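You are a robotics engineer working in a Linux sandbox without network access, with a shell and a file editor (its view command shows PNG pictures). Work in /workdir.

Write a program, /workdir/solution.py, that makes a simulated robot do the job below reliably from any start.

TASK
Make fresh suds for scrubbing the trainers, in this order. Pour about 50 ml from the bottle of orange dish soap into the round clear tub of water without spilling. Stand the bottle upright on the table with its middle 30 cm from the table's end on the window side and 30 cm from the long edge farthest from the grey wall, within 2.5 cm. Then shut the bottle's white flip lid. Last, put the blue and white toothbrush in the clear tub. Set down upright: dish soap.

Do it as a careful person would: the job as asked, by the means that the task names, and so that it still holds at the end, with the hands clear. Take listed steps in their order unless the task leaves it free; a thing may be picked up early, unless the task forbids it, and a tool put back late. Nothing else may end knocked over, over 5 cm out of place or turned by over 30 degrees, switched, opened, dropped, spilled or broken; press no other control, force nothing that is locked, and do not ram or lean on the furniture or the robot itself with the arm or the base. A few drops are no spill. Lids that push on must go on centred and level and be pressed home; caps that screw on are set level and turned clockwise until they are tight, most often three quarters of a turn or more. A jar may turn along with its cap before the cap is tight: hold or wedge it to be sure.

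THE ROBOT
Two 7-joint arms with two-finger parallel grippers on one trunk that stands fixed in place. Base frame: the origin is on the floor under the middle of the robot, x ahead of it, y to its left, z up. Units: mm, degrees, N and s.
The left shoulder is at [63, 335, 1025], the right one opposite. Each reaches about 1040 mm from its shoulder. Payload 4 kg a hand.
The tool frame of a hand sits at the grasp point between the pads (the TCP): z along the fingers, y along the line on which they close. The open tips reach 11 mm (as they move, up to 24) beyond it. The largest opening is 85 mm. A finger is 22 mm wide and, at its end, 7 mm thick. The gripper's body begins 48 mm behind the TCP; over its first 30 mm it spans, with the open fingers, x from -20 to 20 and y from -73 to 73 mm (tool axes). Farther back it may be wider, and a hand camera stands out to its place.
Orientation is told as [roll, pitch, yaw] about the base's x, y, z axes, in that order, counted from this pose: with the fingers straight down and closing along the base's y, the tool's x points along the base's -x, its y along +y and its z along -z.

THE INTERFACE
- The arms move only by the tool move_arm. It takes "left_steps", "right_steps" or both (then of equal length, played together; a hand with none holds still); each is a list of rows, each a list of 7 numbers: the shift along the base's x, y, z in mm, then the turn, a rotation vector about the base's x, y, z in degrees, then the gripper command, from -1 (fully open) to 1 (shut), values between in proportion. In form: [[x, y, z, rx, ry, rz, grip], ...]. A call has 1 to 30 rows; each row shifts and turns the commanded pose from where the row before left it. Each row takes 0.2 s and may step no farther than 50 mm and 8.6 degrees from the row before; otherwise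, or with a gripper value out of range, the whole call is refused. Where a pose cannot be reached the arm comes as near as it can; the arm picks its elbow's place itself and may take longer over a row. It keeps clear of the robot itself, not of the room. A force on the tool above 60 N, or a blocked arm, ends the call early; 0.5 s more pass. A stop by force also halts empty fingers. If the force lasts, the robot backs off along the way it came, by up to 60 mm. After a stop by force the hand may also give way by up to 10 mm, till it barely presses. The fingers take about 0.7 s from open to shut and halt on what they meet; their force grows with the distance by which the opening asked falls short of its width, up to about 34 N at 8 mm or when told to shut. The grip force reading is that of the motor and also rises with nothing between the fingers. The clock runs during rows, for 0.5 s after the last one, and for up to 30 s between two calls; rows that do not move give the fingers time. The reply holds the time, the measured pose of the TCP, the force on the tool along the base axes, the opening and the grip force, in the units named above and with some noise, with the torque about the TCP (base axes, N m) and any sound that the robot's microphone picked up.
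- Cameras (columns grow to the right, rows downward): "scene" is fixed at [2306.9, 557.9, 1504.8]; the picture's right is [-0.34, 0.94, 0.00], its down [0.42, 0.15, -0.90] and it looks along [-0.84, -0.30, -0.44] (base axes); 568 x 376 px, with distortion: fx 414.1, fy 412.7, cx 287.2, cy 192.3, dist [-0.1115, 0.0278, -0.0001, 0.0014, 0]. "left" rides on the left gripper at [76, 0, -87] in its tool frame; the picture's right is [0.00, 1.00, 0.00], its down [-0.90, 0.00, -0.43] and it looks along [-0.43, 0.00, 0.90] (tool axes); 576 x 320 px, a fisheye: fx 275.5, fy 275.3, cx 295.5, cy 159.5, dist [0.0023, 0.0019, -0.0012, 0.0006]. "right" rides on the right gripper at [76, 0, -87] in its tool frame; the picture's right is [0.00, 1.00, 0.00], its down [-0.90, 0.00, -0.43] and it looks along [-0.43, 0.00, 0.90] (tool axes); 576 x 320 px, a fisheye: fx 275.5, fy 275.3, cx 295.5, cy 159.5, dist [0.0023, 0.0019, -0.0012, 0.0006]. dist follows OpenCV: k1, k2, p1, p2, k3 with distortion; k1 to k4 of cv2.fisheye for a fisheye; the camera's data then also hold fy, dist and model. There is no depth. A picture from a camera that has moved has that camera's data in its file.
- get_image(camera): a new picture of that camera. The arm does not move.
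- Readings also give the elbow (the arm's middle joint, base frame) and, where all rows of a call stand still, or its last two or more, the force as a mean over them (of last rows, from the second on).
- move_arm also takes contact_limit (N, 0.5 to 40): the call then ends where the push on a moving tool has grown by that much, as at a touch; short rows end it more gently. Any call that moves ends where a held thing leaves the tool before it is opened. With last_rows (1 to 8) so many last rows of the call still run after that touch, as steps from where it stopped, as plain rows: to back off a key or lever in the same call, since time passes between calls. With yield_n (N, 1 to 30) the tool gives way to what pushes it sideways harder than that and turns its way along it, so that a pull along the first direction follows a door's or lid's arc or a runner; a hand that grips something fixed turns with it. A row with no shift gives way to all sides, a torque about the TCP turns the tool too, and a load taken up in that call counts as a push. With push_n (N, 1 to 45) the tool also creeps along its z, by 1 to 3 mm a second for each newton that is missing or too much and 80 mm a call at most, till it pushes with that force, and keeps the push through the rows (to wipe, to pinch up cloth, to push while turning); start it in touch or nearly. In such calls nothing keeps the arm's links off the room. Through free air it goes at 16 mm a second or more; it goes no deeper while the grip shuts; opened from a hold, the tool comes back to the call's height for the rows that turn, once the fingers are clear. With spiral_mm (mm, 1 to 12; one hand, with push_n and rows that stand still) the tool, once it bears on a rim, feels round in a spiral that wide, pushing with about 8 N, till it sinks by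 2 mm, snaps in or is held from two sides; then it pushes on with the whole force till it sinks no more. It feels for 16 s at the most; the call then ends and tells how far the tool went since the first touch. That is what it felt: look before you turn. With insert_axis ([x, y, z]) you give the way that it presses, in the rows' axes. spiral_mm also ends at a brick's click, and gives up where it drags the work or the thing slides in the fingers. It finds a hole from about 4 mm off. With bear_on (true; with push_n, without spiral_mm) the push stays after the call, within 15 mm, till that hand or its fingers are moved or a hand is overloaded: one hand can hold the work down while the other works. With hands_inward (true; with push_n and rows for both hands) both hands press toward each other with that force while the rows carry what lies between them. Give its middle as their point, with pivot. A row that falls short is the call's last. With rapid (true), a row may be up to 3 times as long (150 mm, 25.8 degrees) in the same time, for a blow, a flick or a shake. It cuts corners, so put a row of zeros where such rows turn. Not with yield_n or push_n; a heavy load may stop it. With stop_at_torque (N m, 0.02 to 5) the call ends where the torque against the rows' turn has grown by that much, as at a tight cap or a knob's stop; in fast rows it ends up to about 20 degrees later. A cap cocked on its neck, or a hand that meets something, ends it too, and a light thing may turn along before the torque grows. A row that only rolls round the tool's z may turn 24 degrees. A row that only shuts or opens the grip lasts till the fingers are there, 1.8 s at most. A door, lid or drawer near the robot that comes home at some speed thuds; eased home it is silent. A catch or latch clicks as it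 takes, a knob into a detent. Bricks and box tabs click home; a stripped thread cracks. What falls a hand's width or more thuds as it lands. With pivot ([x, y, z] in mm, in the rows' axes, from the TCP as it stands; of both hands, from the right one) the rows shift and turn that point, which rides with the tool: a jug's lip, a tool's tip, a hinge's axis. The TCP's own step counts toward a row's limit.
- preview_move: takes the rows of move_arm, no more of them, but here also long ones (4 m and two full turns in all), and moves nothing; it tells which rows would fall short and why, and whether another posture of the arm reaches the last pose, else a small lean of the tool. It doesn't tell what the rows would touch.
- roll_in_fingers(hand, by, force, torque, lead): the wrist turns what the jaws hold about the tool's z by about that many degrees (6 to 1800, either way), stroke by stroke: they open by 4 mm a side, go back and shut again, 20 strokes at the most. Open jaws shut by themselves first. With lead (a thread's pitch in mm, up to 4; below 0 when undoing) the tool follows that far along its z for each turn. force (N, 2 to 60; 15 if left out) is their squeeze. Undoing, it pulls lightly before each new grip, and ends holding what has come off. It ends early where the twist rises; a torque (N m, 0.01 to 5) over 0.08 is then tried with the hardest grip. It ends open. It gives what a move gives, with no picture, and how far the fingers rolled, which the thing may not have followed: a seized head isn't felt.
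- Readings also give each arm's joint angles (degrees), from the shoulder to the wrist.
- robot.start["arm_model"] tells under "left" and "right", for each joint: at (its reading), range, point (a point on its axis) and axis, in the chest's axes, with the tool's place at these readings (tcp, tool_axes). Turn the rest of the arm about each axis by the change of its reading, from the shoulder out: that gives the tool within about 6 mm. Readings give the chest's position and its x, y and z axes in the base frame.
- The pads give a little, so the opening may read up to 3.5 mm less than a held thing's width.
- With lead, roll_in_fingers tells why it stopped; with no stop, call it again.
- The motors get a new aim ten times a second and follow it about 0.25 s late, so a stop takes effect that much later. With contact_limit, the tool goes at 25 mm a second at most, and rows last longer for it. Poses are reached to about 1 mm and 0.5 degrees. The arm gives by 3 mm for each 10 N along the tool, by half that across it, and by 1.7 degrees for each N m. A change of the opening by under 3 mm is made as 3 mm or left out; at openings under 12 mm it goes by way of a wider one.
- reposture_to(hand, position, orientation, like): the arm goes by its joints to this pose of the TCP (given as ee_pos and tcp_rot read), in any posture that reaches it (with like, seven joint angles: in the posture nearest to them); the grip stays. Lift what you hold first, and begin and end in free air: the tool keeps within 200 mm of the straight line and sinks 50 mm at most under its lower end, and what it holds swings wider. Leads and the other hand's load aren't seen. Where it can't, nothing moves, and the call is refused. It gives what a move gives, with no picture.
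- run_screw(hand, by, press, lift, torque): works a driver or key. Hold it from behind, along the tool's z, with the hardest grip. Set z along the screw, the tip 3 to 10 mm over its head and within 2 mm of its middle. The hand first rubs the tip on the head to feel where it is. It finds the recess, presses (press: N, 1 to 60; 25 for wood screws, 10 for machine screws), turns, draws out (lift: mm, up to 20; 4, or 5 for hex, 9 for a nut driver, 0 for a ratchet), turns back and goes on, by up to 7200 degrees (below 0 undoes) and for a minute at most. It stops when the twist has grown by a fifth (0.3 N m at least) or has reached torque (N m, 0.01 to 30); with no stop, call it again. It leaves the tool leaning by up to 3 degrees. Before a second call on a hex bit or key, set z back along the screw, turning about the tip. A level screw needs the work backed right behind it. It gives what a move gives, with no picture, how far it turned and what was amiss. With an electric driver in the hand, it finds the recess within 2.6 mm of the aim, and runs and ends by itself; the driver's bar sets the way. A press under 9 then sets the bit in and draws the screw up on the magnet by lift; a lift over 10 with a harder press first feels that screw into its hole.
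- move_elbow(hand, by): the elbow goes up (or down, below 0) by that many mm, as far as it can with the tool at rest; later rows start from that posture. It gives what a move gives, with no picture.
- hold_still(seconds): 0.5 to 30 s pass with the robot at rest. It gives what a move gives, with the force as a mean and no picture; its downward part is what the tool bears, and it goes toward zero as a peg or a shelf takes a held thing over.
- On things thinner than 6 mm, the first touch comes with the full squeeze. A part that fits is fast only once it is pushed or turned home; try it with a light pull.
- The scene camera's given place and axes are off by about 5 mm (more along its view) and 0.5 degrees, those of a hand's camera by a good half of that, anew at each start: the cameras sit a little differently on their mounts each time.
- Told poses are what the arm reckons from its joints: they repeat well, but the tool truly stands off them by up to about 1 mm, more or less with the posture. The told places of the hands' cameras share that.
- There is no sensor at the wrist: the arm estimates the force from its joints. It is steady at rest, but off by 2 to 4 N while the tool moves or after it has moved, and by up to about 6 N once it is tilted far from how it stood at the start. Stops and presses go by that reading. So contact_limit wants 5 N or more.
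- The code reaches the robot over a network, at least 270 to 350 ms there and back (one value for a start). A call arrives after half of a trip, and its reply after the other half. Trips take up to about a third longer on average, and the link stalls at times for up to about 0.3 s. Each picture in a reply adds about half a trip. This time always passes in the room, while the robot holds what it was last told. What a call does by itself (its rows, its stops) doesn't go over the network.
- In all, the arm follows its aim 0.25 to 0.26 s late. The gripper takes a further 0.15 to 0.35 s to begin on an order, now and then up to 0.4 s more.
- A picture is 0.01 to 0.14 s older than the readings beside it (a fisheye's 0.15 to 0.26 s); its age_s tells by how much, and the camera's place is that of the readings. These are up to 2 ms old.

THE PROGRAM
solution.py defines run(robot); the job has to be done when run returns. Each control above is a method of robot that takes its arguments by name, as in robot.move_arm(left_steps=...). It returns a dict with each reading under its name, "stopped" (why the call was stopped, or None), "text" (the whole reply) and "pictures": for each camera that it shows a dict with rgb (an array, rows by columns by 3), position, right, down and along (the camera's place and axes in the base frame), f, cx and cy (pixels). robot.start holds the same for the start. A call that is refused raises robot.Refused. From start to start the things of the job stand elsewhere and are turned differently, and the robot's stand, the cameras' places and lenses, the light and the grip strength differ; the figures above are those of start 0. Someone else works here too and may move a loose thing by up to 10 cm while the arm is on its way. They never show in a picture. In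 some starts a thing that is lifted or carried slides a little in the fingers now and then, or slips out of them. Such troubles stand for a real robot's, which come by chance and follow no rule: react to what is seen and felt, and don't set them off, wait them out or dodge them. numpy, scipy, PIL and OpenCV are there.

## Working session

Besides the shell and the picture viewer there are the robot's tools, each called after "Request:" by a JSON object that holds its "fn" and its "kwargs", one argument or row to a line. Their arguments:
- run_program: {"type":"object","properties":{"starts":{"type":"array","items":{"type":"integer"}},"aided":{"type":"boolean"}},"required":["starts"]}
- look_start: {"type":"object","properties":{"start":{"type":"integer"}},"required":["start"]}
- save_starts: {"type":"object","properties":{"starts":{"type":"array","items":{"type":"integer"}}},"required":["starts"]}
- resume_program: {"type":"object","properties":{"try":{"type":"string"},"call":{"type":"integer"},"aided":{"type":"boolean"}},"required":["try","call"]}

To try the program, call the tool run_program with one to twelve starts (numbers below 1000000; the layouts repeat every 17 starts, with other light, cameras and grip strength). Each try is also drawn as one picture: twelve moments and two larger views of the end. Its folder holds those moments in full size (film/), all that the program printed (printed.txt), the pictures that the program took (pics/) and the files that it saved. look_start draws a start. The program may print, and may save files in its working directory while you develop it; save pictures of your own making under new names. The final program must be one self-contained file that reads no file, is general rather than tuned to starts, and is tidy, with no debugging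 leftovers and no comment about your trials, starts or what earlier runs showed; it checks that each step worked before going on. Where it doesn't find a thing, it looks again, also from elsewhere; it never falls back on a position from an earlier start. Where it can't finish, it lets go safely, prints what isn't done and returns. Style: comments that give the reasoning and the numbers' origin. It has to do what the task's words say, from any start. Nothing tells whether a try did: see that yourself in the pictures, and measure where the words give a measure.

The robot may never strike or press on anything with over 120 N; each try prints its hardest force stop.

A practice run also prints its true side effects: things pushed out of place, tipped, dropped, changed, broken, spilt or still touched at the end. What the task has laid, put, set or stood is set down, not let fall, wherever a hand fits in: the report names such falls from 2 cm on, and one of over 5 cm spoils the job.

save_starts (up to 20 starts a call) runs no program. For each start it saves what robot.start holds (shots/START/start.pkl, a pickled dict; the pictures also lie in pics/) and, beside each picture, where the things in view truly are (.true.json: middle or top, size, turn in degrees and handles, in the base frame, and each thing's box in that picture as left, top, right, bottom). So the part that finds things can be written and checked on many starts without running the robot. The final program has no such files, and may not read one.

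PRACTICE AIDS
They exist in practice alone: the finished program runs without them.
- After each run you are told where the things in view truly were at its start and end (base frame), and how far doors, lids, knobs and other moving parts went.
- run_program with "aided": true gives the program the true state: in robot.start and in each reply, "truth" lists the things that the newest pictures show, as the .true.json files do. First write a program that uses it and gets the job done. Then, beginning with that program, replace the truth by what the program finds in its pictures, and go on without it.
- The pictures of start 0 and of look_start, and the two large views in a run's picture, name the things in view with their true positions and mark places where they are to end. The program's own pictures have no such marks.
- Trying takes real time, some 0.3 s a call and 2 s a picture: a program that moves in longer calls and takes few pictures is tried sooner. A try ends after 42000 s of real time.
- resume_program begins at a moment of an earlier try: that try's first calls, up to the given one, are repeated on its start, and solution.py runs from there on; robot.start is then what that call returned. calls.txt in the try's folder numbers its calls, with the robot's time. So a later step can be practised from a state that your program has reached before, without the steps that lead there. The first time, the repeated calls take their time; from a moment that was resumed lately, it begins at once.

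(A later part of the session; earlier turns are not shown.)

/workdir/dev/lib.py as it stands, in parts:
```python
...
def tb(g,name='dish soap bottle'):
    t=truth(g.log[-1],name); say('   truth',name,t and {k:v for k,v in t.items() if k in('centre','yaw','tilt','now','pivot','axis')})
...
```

View /workdir/dev/all_left.jpg

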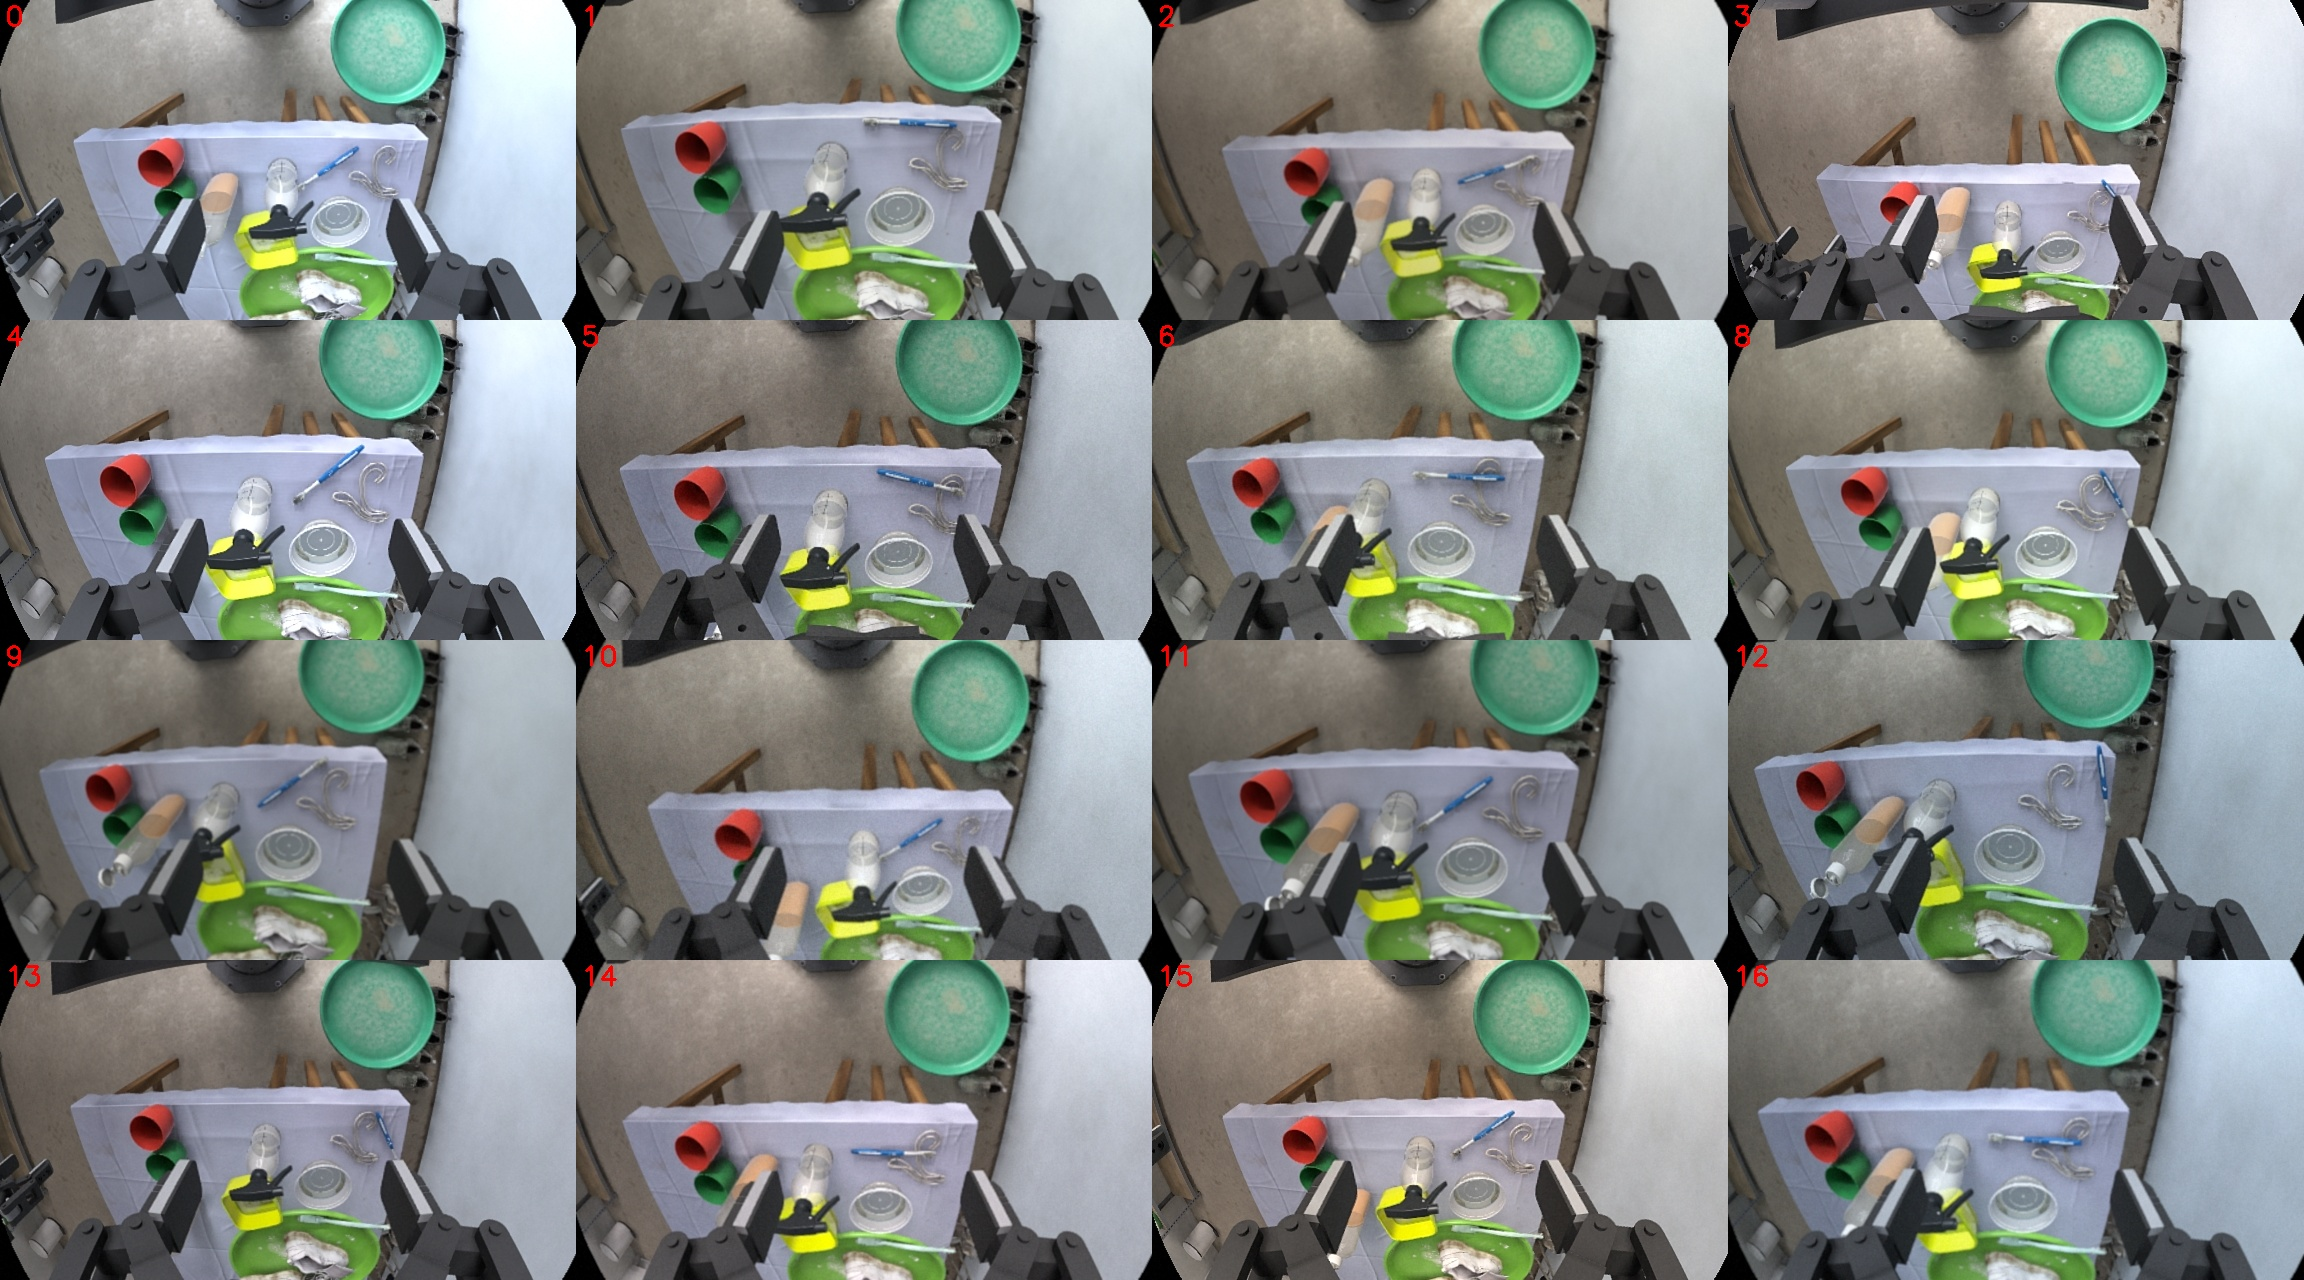

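View /workdir/dev/all_right.jpg

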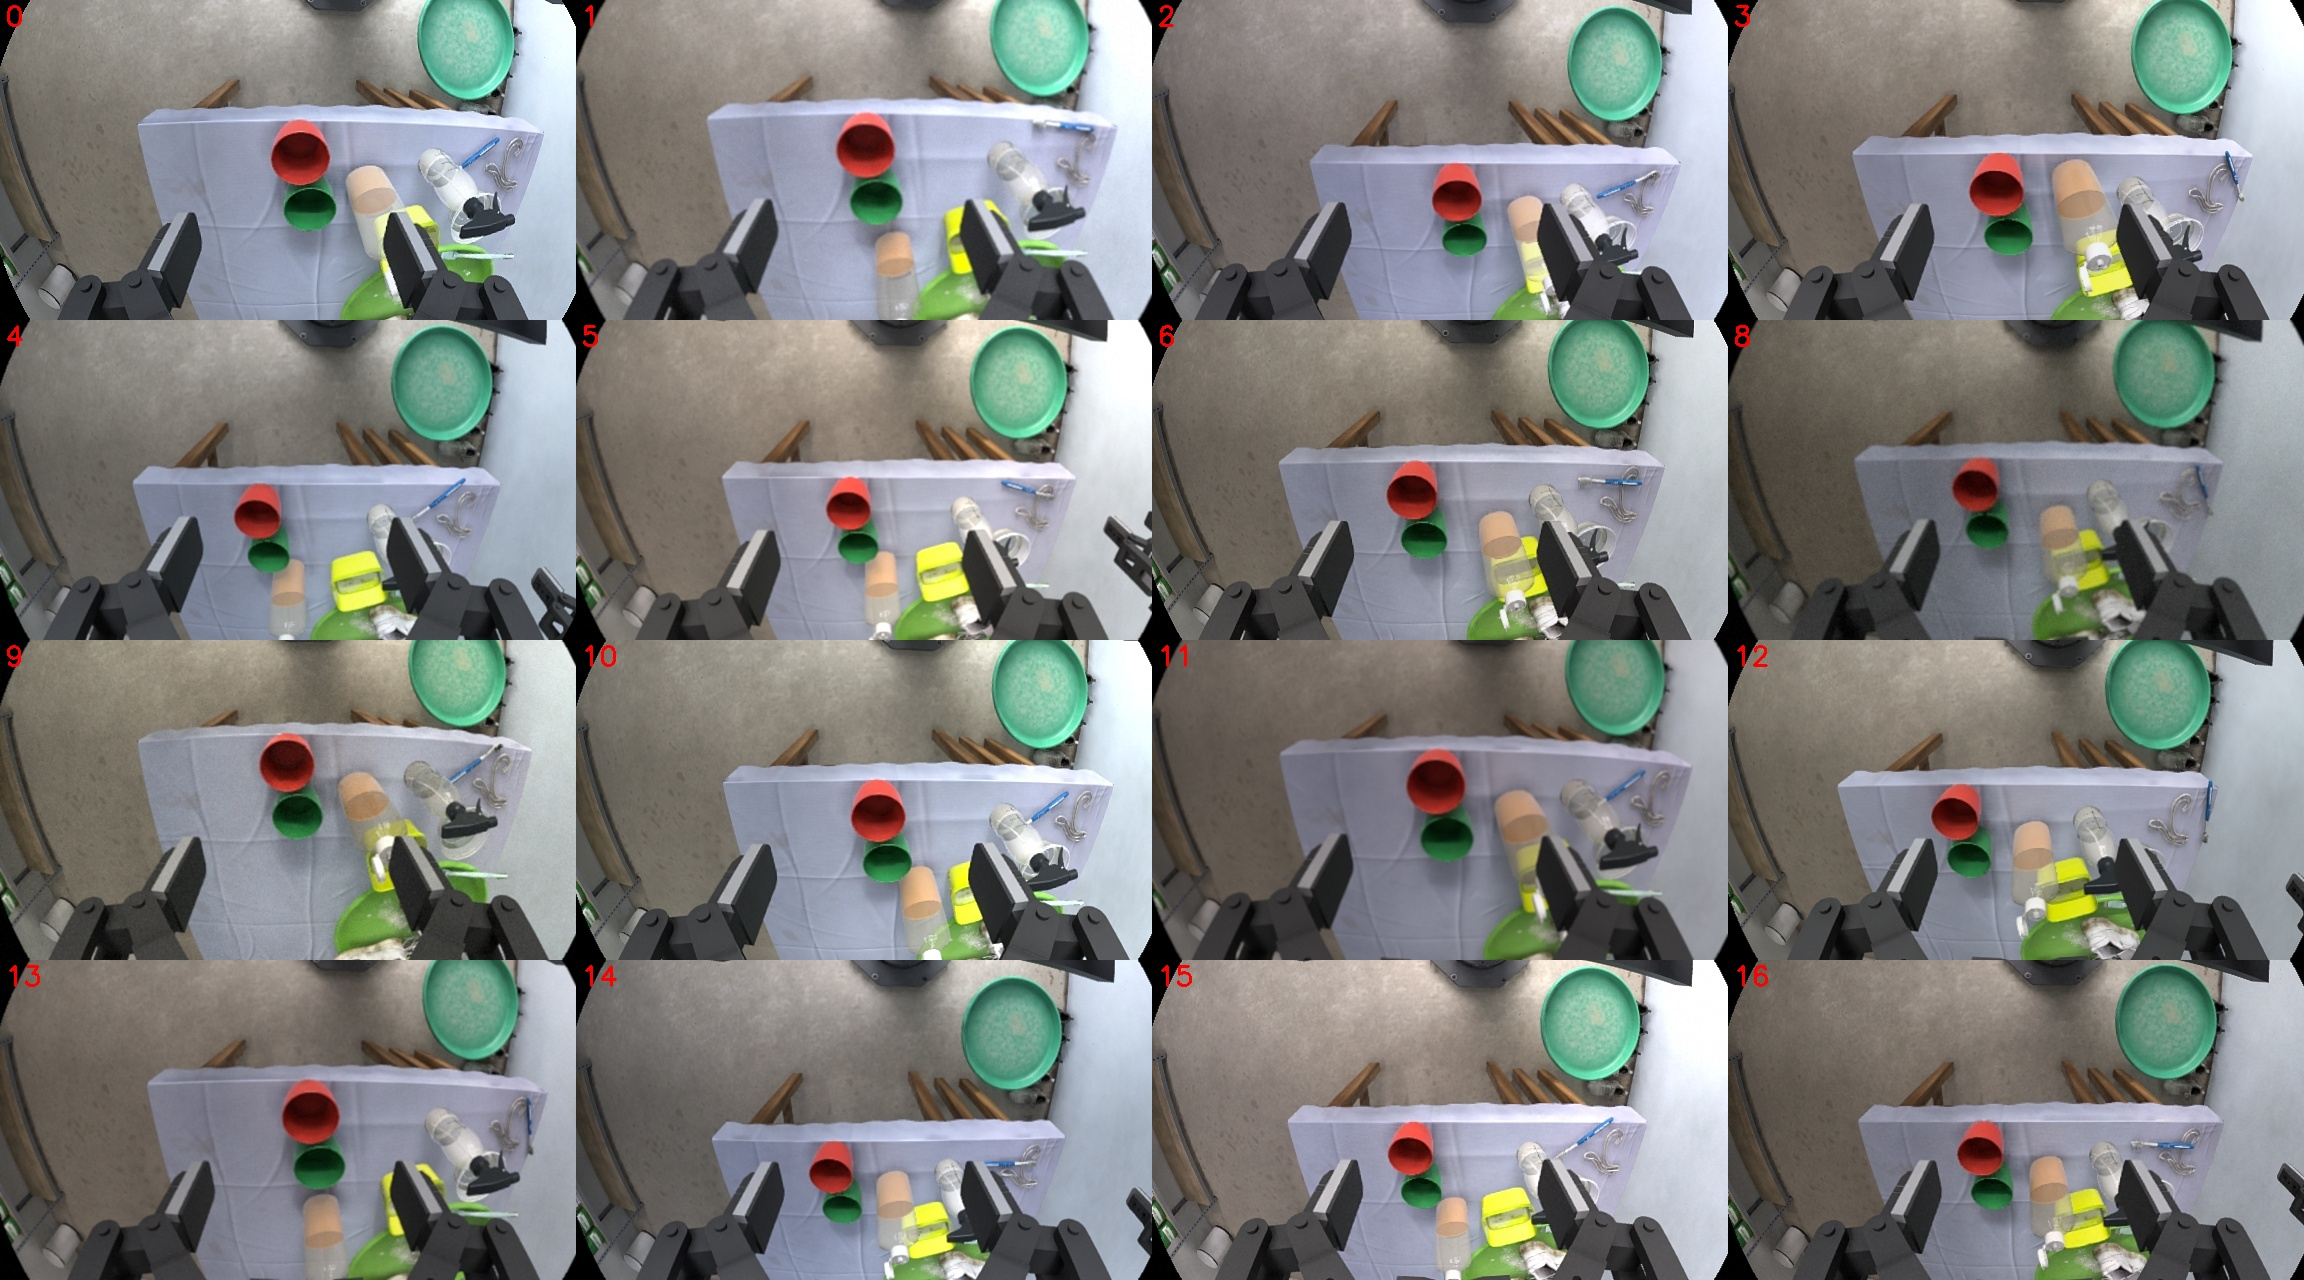

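```bash
cd /workdir; cat > dev/t0.py <<'E'
import json,glob,pickle,numpy as np
for s in [0,1,2,3,4,5,6,8,9,10,11,12,13,14,15,16]:
    T={}
    for f in glob.glob(f'shots/{s}/pics/*.true.json'):
        for t in json.load(open(f))['things']: T[t['name']]=t
    st=pickle.load(open(f'shots/{s}/start.pkl','rb'))
    b=T['blue toothbrush']; tb=T['shoe washing table']['top']; off=np.array(tb[:2])-[997,-15]
    print(s,off,tb[2],'brush',np.array(b['centre'])-[*off,0],b['yaw'],b['tilt'],b['foot_top_z'],'bot',np.array(T['dish soap bottle']['centre'][:2])-off,T['dish soap bottle']['yaw'],'L',st['left_ee_pos'],st['left_joint angles'][6],'R',st['right_ee_pos'],st['right_joint angles'][6])
print(st['arm_model']['right']['range'],st['arm_model']['left']['range'])
E
python3 dev/t0.py; cat dev/lv2.py; cat dev/mont.py; python3 -c "
import pickle
for r in ('006_start12','007_start12'):
  for i,e in enumerate(pickle.load(open(f'runs/{r}/log.pkl','rb'))): print(r,i,e['tag'],e['cam'],e['state']['time'])"
```

```text
0 [0. 0.] 720.0 brush [575. 210. 728.] -52.0 0 [720.0, 737.0] bot [612. -36.] -72.0 L [350.4, 136.6, 1207.1] 145.9 R [423.1, -179.2, 1116.5] 146.1
1 [0. 0.] 720.0 brush [504. 265. 728.] -92.0 0 [720.0, 737.0] bot [ 796. -109.] -72.0 L [417.9, 192.0, 1152.3] 152.2 R [430.6, -160.9, 1116.3] 147.2
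2 [ 50. 100.] 720.0 brush [552. 268. 729.] 111.0 1 [719.0, 739.0] bot [603. -10.] -72.0 L [382.5, 255.5, 1195.2] 166.6 R [365.6, -87.4, 1150.0] 141.8
import sys; sys.path.insert(0,'dev')
from lib import *
from mont import mont
def frame(l):
    s=l['state']; p=np.array(s['right_ee_pos']); R=from_rpy(s['right_tcp_rot'])
    a=R[:,0]*math.cos(math.radians(10))-R[:,2]*math.sin(math.radians(10)); n=np.cross(a,R[:,1])
    return p+R[:,2]*2-a*145,a,n
ims=[];tags=[]
for run,ids in(('007',[0,4,6]),('006',[2,9,10,12])):
    L=pickle.load(open(f'runs/{run}_start12/log.pkl','rb'))
    for i in ids:
        pic=L[i]['pic']; o,a,n=frame(L[i]); w=np.cross(a,n)
        if w@(pic['position']-o)<0: w=-w
        k=2.2
        u,v=np.meshgrid(np.arange(-52,52,1/k),np.arange(130,-10,-1/k))
        P=o+u[...,None]*n+v[...,None]*a+w*(26*np.sqrt(np.clip(1-(u/41)**2,0,1)))[...,None]
        uv=project(pic,P).astype(np.float32); im=cv2.remap(pic['rgb'],uv[...,0],uv[...,1],cv2.INTER_CUBIC)
        for z in range(0,130,10):
            y=int((130-z)*k); cv2.line(im,(105,y),(125,y),(0,0,255),1); cv2.putText(im,str(z),(0,y+4),0,0.35,(0,0,255),1)
        ims.append(im); tags.append(f"{run} {L[i]['state']['time']}")
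mont(ims,'dev/m.jpg',7,1,tags)
import pickle,sys,cv2,numpy as np
def mont(ims,out,cols=3,scale=1.0,tags=None):
    o=[]
    for i,im in enumerate(ims):
        im=cv2.resize(np.ascontiguousarray(im[...,::-1]),None,fx=scale,fy=scale,interpolation=cv2.INTER_CUBIC)
        if tags: cv2.putText(im,str(tags[i]),(5,18),0,0.55,(0,0,255),2)
        o.append(im)
    H=max(i.shape[0] for i in o); W=max(i.shape[1] for i in o)
    o=[cv2.copyMakeBorder(i,0,H-i.shape[0],0,W-i.shape[1],cv2.BORDER_CONSTANT) for i in o]
    while len(o)%cols: o.append(np.zeros_like(o[0]))
    cv2.imwrite(out,np.vstack([np.hstack(o[k:k+cols]) for k in range(0,len(o),cols)]))
if __name__=='__main__':
    L=pickle.load(open(sys.argv[1]+'/log.pkl','rb'))
    sel=eval(sys.argv[2]) if len(sys.argv)>2 and sys.argv[2]!='all' else range(len(L))
    mont([L[i]['pic']['rgb'] for i in sel],'dev/m.jpg',int(sys.argv[3]) if len(sys.argv)>3 else 3,float(sys.argv[4]) if len(sys.argv)>4 else 1,[f"{i} {L[i]['tag']}" for i in sel])
006_start12 0 pre right 16.3
006_start12 1 shut right 21.5
006_start12 2 v0 left 39.6
006_start12 3 v1 left 41.9
006_start12 4 up right 41.9
006_start12 5 ready left 49.3
006_start12 6 pour left 65.9
006_start12 7 v1 left 93.3
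006_start12 8 up right 93.3
006_start12 9 v0 left 96.1
006_start12 10 v0 left 105.4
006_start12 11 v0 left 114.7
006_start12 12 v0 left 124.0
006_start12 13 v1 left 126.5
006_start12 14 up right 126.5
007_start12 0 level left 84.0
007_start12 1 end89 left 101.0
007_start12 2 level left 136.3
007_start12 3 end94 left 156.4
007_start12 4 level left 191.7
007_start12 5 end99 left 211.6
007_start12 6 level left 247.1Traceback (most recent call last):
  File "/workdir/dev/t0.py", line 7, in <module>
    b=T['blue toothbrush']; tb=T['shoe washing table']['top']; off=np.array(tb[:2])-[997,-15]
                               ~^^^^^^^^^^^^^^^^^^^^^^
KeyError: 'shoe washing table'
```

```bash
cd /workdir; sed -i "s/tb=T\['shoe washing table'\]\['top'\]; off=np.array(tb\[:2\])-\[997,-15\]/tb=T['clear water tub']['foot_top_z']+[T['clear water tub']['foot_top_z'][0]]; off=np.array(T['clear water tub']['centre'][:2])-[703,249]/" dev/t0.py; python3 dev/t0.py; python3 dev/mont.py runs/006_start12 "[0,1,2,3,4,6,7,9,12]" 3 1
```

```text
0 [0. 0.] 720.0 brush [575. 210. 728.] -52.0 0 [720.0, 737.0] bot [612. -36.] -72.0 L [350.4, 136.6, 1207.1] 145.9 R [423.1, -179.2, 1116.5] 146.1
1 [0. 0.] 720.0 brush [504. 265. 728.] -92.0 0 [720.0, 737.0] bot [ 796. -109.] -72.0 L [417.9, 192.0, 1152.3] 152.2 R [430.6, -160.9, 1116.3] 147.2
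2 [ 50. 100.] 720.0 brush [552. 268. 729.] 111.0 1 [719.0, 739.0] bot [603. -10.] -72.0 L [382.5, 255.5, 1195.2] 166.6 R [365.6, -87.4, 1150.0] 141.8
3 [100.  50.] 720.0 brush [556. 410. 728.] 41.0 0 [720.0, 737.0] bot [533. -27.] -72.0 L [319.6, 196.8, 1221.8] 151.8 R [453.3, -72.9, 1116.1] 141.9
4 [ 50. -50.] 720.0 brush [542. 254. 728.] -48.0 0 [720.0, 737.0] bot [ 738. -109.] -72.0 L [438.1, 138.8, 1141.5] 141.8 R [349.5, -139.4, 1173.6] 146.6
5 [50.  0.] 720.0 brush [529. 292. 730.] 75.0 2 [719.0, 741.0] bot [740. -96.] -72.0 L [419.2, 188.6, 1116.4] 149.5 R [355.9, -121.3, 1205.7] 144.8
6 [0. 0.] 720.0 brush [538. 285. 731.] -92.0 4 [718.0, 744.0] bot [641.   7.] -72.0 L [377.1, 262.7, 1141.7] 150.7 R [362.1, -104.3, 1155.9] 143.1
8 [  0. -50.] 720.0 brush [581. 416. 728.] 34.0 0 [720.0, 737.0] bot [641.   7.] -72.0 L [344.1, 151.3, 1181.9] 147.5 R [356.8, -118.4, 1194.3] 144.7
9 [  0. 100.] 720.0 brush [546. 256. 728.] 127.0 0 [720.0, 737.0] bot [599. -28.] -72.0 L [403.0, 364.6, 1182.5] -156.1 R [456.2, -52.3, 1161.2] 143.2
10 [50.  0.] 720.0 brush [576. 210. 728.] -52.0 0 [720.0, 737.0] bot [733. -76.] -72.0 L [353.7, 128.5, 1158.9] 145.4 R [423.7, -180.5, 1135.8] 151.3
11 [0. 0.] 720.0 brush [576. 210. 728.] -52.0 0 [720.0, 737.0] bot [599. -19.] -72.0 L [412.2, 203.1, 1116.4] 155.5 R [434.0, -151.6, 1116.3] 145.3
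12 [   0. -100.] 720.0 brush [567. 443. 728.] 13.0 0 [720.0, 737.0] bot [610. -17.] -72.0 L [423.9, 177.7, 1141.6] 150.3 R [350.4, -136.7, 1166.3] 146.2
13 [0. 0.] 720.0 brush [597. 418. 728.] 29.0 0 [720.0, 737.0] bot [ 792. -135.] -72.0 L [333.4, 174.5, 1224.7] 150.7 R [419.5, -187.9, 1116.3] 138.0
14 [100. -50.] 720.0 brush [567. 276. 730.] 88.0 1 [719.0, 740.0] bot [605. -29.] -72.0 L [424.5, 176.4, 1148.5] 151.1 R [352.7, -129.3, 1183.7] 145.4
15 [ 50. -50.] 720.0 brush [541. 254. 728.] -51.0 0 [720.0, 737.0] bot [743. -80.] -72.0 L [356.0, 121.7, 1205.5] 145.0 R [349.0, -141.2, 1187.0] 147.0
16 [ 50. -50.] 720.0 brush [558. 272. 730.] -94.0 3 [718.0, 742.0] bot [611. -26.] -72.0 L [415.7, 196.0, 1116.1] 153.8 R [354.8, -125.9, 1178.6] 145.2
[[-175.0, 175.0], [-126.0, 126.0], [-175.0, 175.0], [2.0, 145.0], [-175.0, 175.0], [-117.0, 117.0], [-175.0, 175.0]] [[-175.0, 175.0], [-126.0, 126.0], [-175.0, 175.0], [2.0, 145.0], [-175.0, 175.0], [-117.0, 117.0], [-175.0, 175.0]]
```

View /workdir/dev/m.jpg

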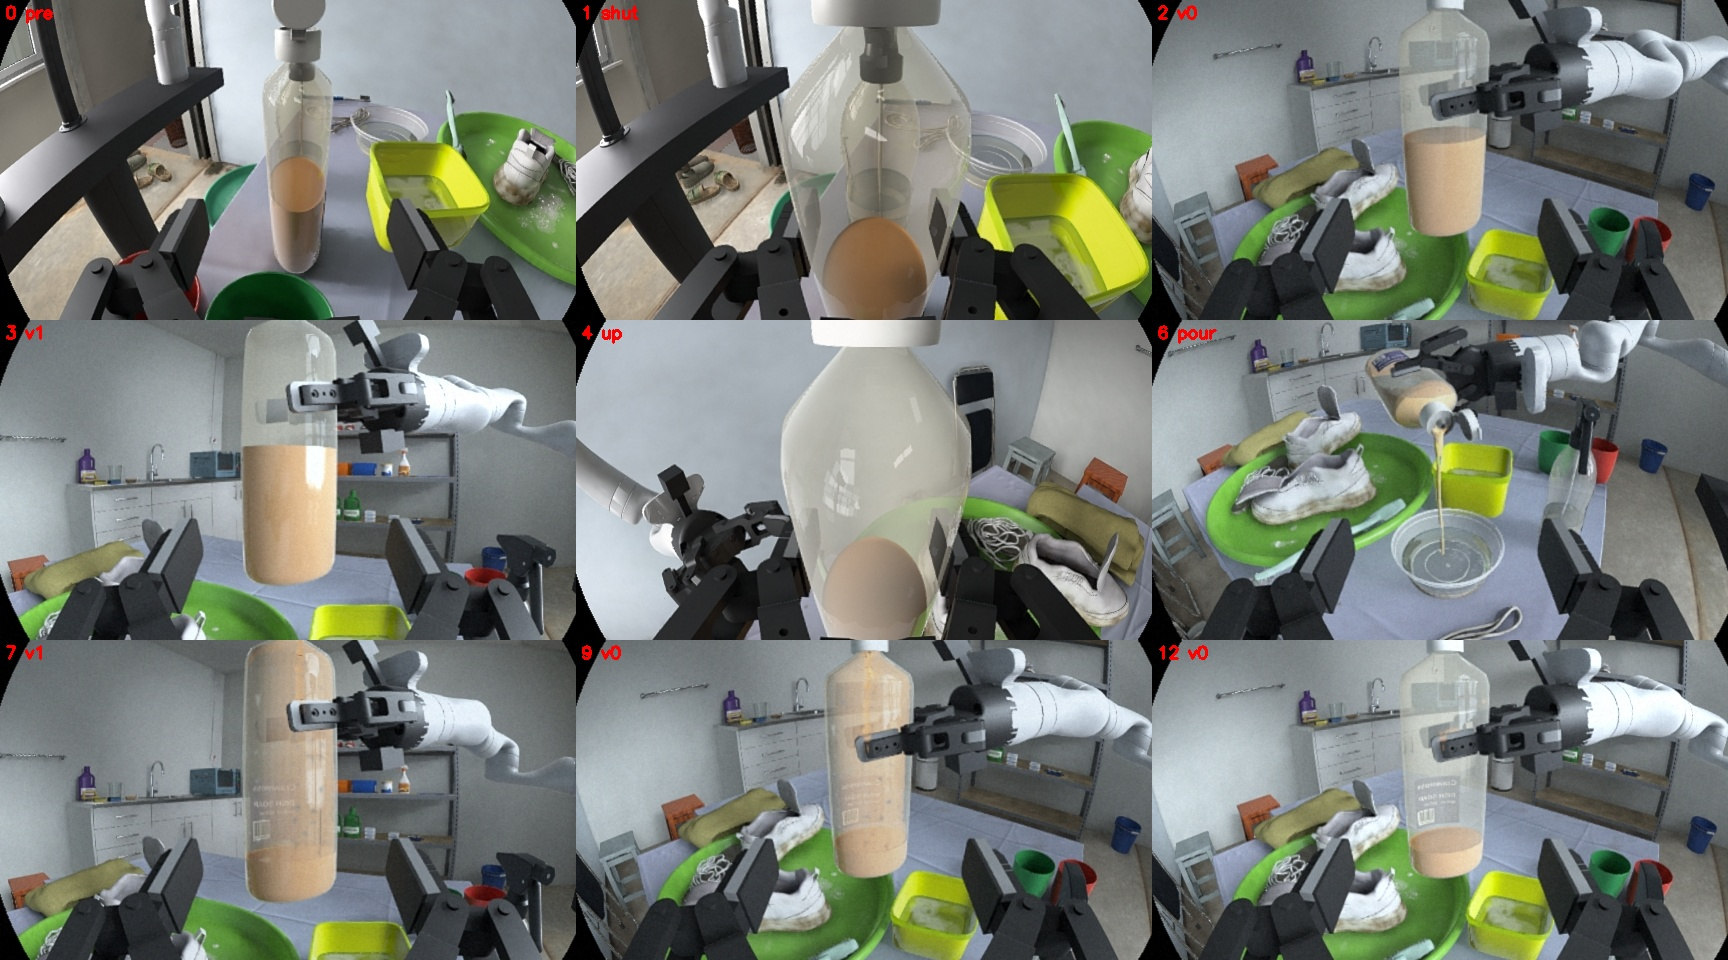

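```bash
cd /workdir; cat > dev/v1.py <<'E'
import numpy as np, math
from scipy.optimize import brentq
def cells(z0=2):
    z=np.arange(z0+1,250,2.); a=np.interp(z,[0,200,222,250],[41,41,12,12]); b=np.interp(z,[0,200,222,250],[26,26,12,12])
    u,v=np.meshgrid(np.arange(-40.5,41,1.),np.arange(-25.75,26,.5))
    m=(u[None]/a[:,None,None])**2+(v[None]/b[:,None,None])**2<=1
    k,i,j=np.nonzero(m); return u[i,j],v[i,j],z[k]
u,v,z=cells()
def kept(t,beta=15,lip=4,zs=254):
    t=math.radians(t); b=math.radians(beta)
    h=(z-zs)*math.cos(t)-(v*math.cos(b)+u*math.sin(b))*math.sin(t)
    return (h<-lip*math.sin(t)).sum()*1e-3
for lip in(6,4,2,0):
  print(lip,[(t,round(kept(t,lip=lip)/3.349+2,1)) for t in(75,80,85,89.3,92,94.2,96,99.4,102,105,110,115)])
for beta in(0,10,15,20): print(beta,[round(kept(t,beta,0)/3.349+2,1) for t in(89.3,94.2,99.4)])
E
python3 dev/v1.py; grep -n "moved\|W 94\|W 99\|W 89" runs/007_start12/dbg.txt | head -40; grep truth runs/007_start12/dbg.txt | cut -c1-200
```

```text
6 [(75, np.float64(200.7)), (80, np.float64(184.2)), (85, np.float64(140.2)), (89.3, np.float64(86.7)), (92, np.float64(54.1)), (94.2, np.float64(31.4)), (96, np.float64(19.0)), (99.4, np.float64(8.9)), (102, np.float64(5.4)), (105, np.float64(3.3)), (110, np.float64(2.1)), (115, np.float64(2.1))]
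4 [(75, np.float64(203.8)), (80, np.float64(189.8)), (85, np.float64(149.9)), (89.3, np.float64(96.9)), (92, np.float64(63.6)), (94.2, np.float64(39.6)), (96, np.float64(24.9)), (99.4, np.float64(12.0)), (102, np.float64(7.4)), (105, np.float64(4.5)), (110, np.float64(2.4)), (115, np.float64(2.1))]
2 [(75, np.float64(206.7)), (80, np.float64(194.8)), (85, np.float64(159.3)), (89.3, np.float64(107.2)), (92, np.float64(73.5)), (94.2, np.float64(48.3)), (96, np.float64(31.6)), (99.4, np.float64(15.7)), (102, np.float64(10.0)), (105, np.float64(6.2)), (110, np.float64(3.1)), (115, np.float64(2.3))]
0 [(75, np.float64(209.1)), (80, np.float64(199.3)), (85, np.float64(168.4)), (89.3, np.float64(117.5)), (92, np.float64(83.5)), (94.2, np.float64(57.5)), (96, np.float64(39.2)), (99.4, np.float64(20.0)), (102, np.float64(13.0)), (105, np.float64(8.2)), (110, np.float64(4.1)), (115, np.float64(2.6))]
0 [np.float64(117.9), np.float64(55.3), np.float64(18.6)]
10 [np.float64(117.7), np.float64(56.3), np.float64(19.2)]
15 [np.float64(117.5), np.float64(57.5), np.float64(20.0)]
20 [np.float64(117.2), np.float64(59.0), np.float64(21.0)]
3:moved 93.1 89.33066542176681
4:W 89 94.4 -3.57 89.33
5:W 89 95.8 -3.56 89.33
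6:W 89 97.1 -3.54 89.33
7:W 89 98.4 -3.54 89.33
8:W 89 99.7 -3.52 89.33
9:W 89 101.0 -3.54 89.33
15:moved 145.8 94.19641795175146
16:W 94 147.1 -3.45 94.2
17:W 94 148.5 -3.17 94.2
18:W 94 149.8 -2.95 94.2
19:W 94 151.1 -2.8 94.2
20:W 94 152.4 -2.68 94.2
21:W 94 153.7 -2.58 94.2
22:W 94 155.1 -2.58 94.2
23:W 94 156.4 -2.59 94.2
29:moved 201.1 99.43811814651484
30:W 99 202.4 -3.11 99.44
31:W 99 203.7 -2.73 99.44
32:W 99 205.0 -2.49 99.44
33:W 99 206.4 -2.31 99.44
34:W 99 207.7 -2.2 99.44
35:W 99 209.0 -2.14 99.44
36:W 99 210.3 -2.15 99.44
37:W 99 211.6 -2.14 99.44
   truth dish soap bottle {'centre': [796.0, 86.0, 1050.0], 'yaw': -125.0, 'tilt': 0}
   truth dish soap bottle {'centre': [813.0, 74.0, 948.0], 'yaw': -125.0, 'tilt': 90}
   truth dish soap flip lid {'centre': [682.0, 139.0, 955.0], 'axis': [0.15, 0.2, 0.97], 'pivot': [700.0, 131.0, 954.0], 'now': 88.1}
   truth dish soap bottle {'centre': [796.0, 86.0, 1050.0], 'yaw': -125.0, 'tilt': 0}
   truth dish soap bottle {'centre': [813.0, 75.0, 951.0], 'yaw': -126.0, 'tilt': 94}
   truth dish soap flip lid {'centre': [683.0, 139.0, 945.0], 'axis': [0.08, 0.25, 0.96], 'pivot': [700.0, 132.0, 946.0], 'now': 88.1}
   truth dish soap bottle {'centre': [796.0, 86.0, 1048.0], 'yaw': -125.0, 'tilt': 0}
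   truth dish soap bottle {'centre': [812.0, 74.0, 952.0], 'yaw': -127.0, 'tilt': 100}
   truth dish soap flip lid {'centre': [683.0, 138.0, 934.0], 'axis': [0.01, 0.3, 0.95], 'pivot': [700.0, 131.0, 936.0], 'now': 88.1}
   truth dish soap bottle {'centre': [796.0, 86.0, 1048.0], 'yaw': -125.0, 'tilt': 0}
```

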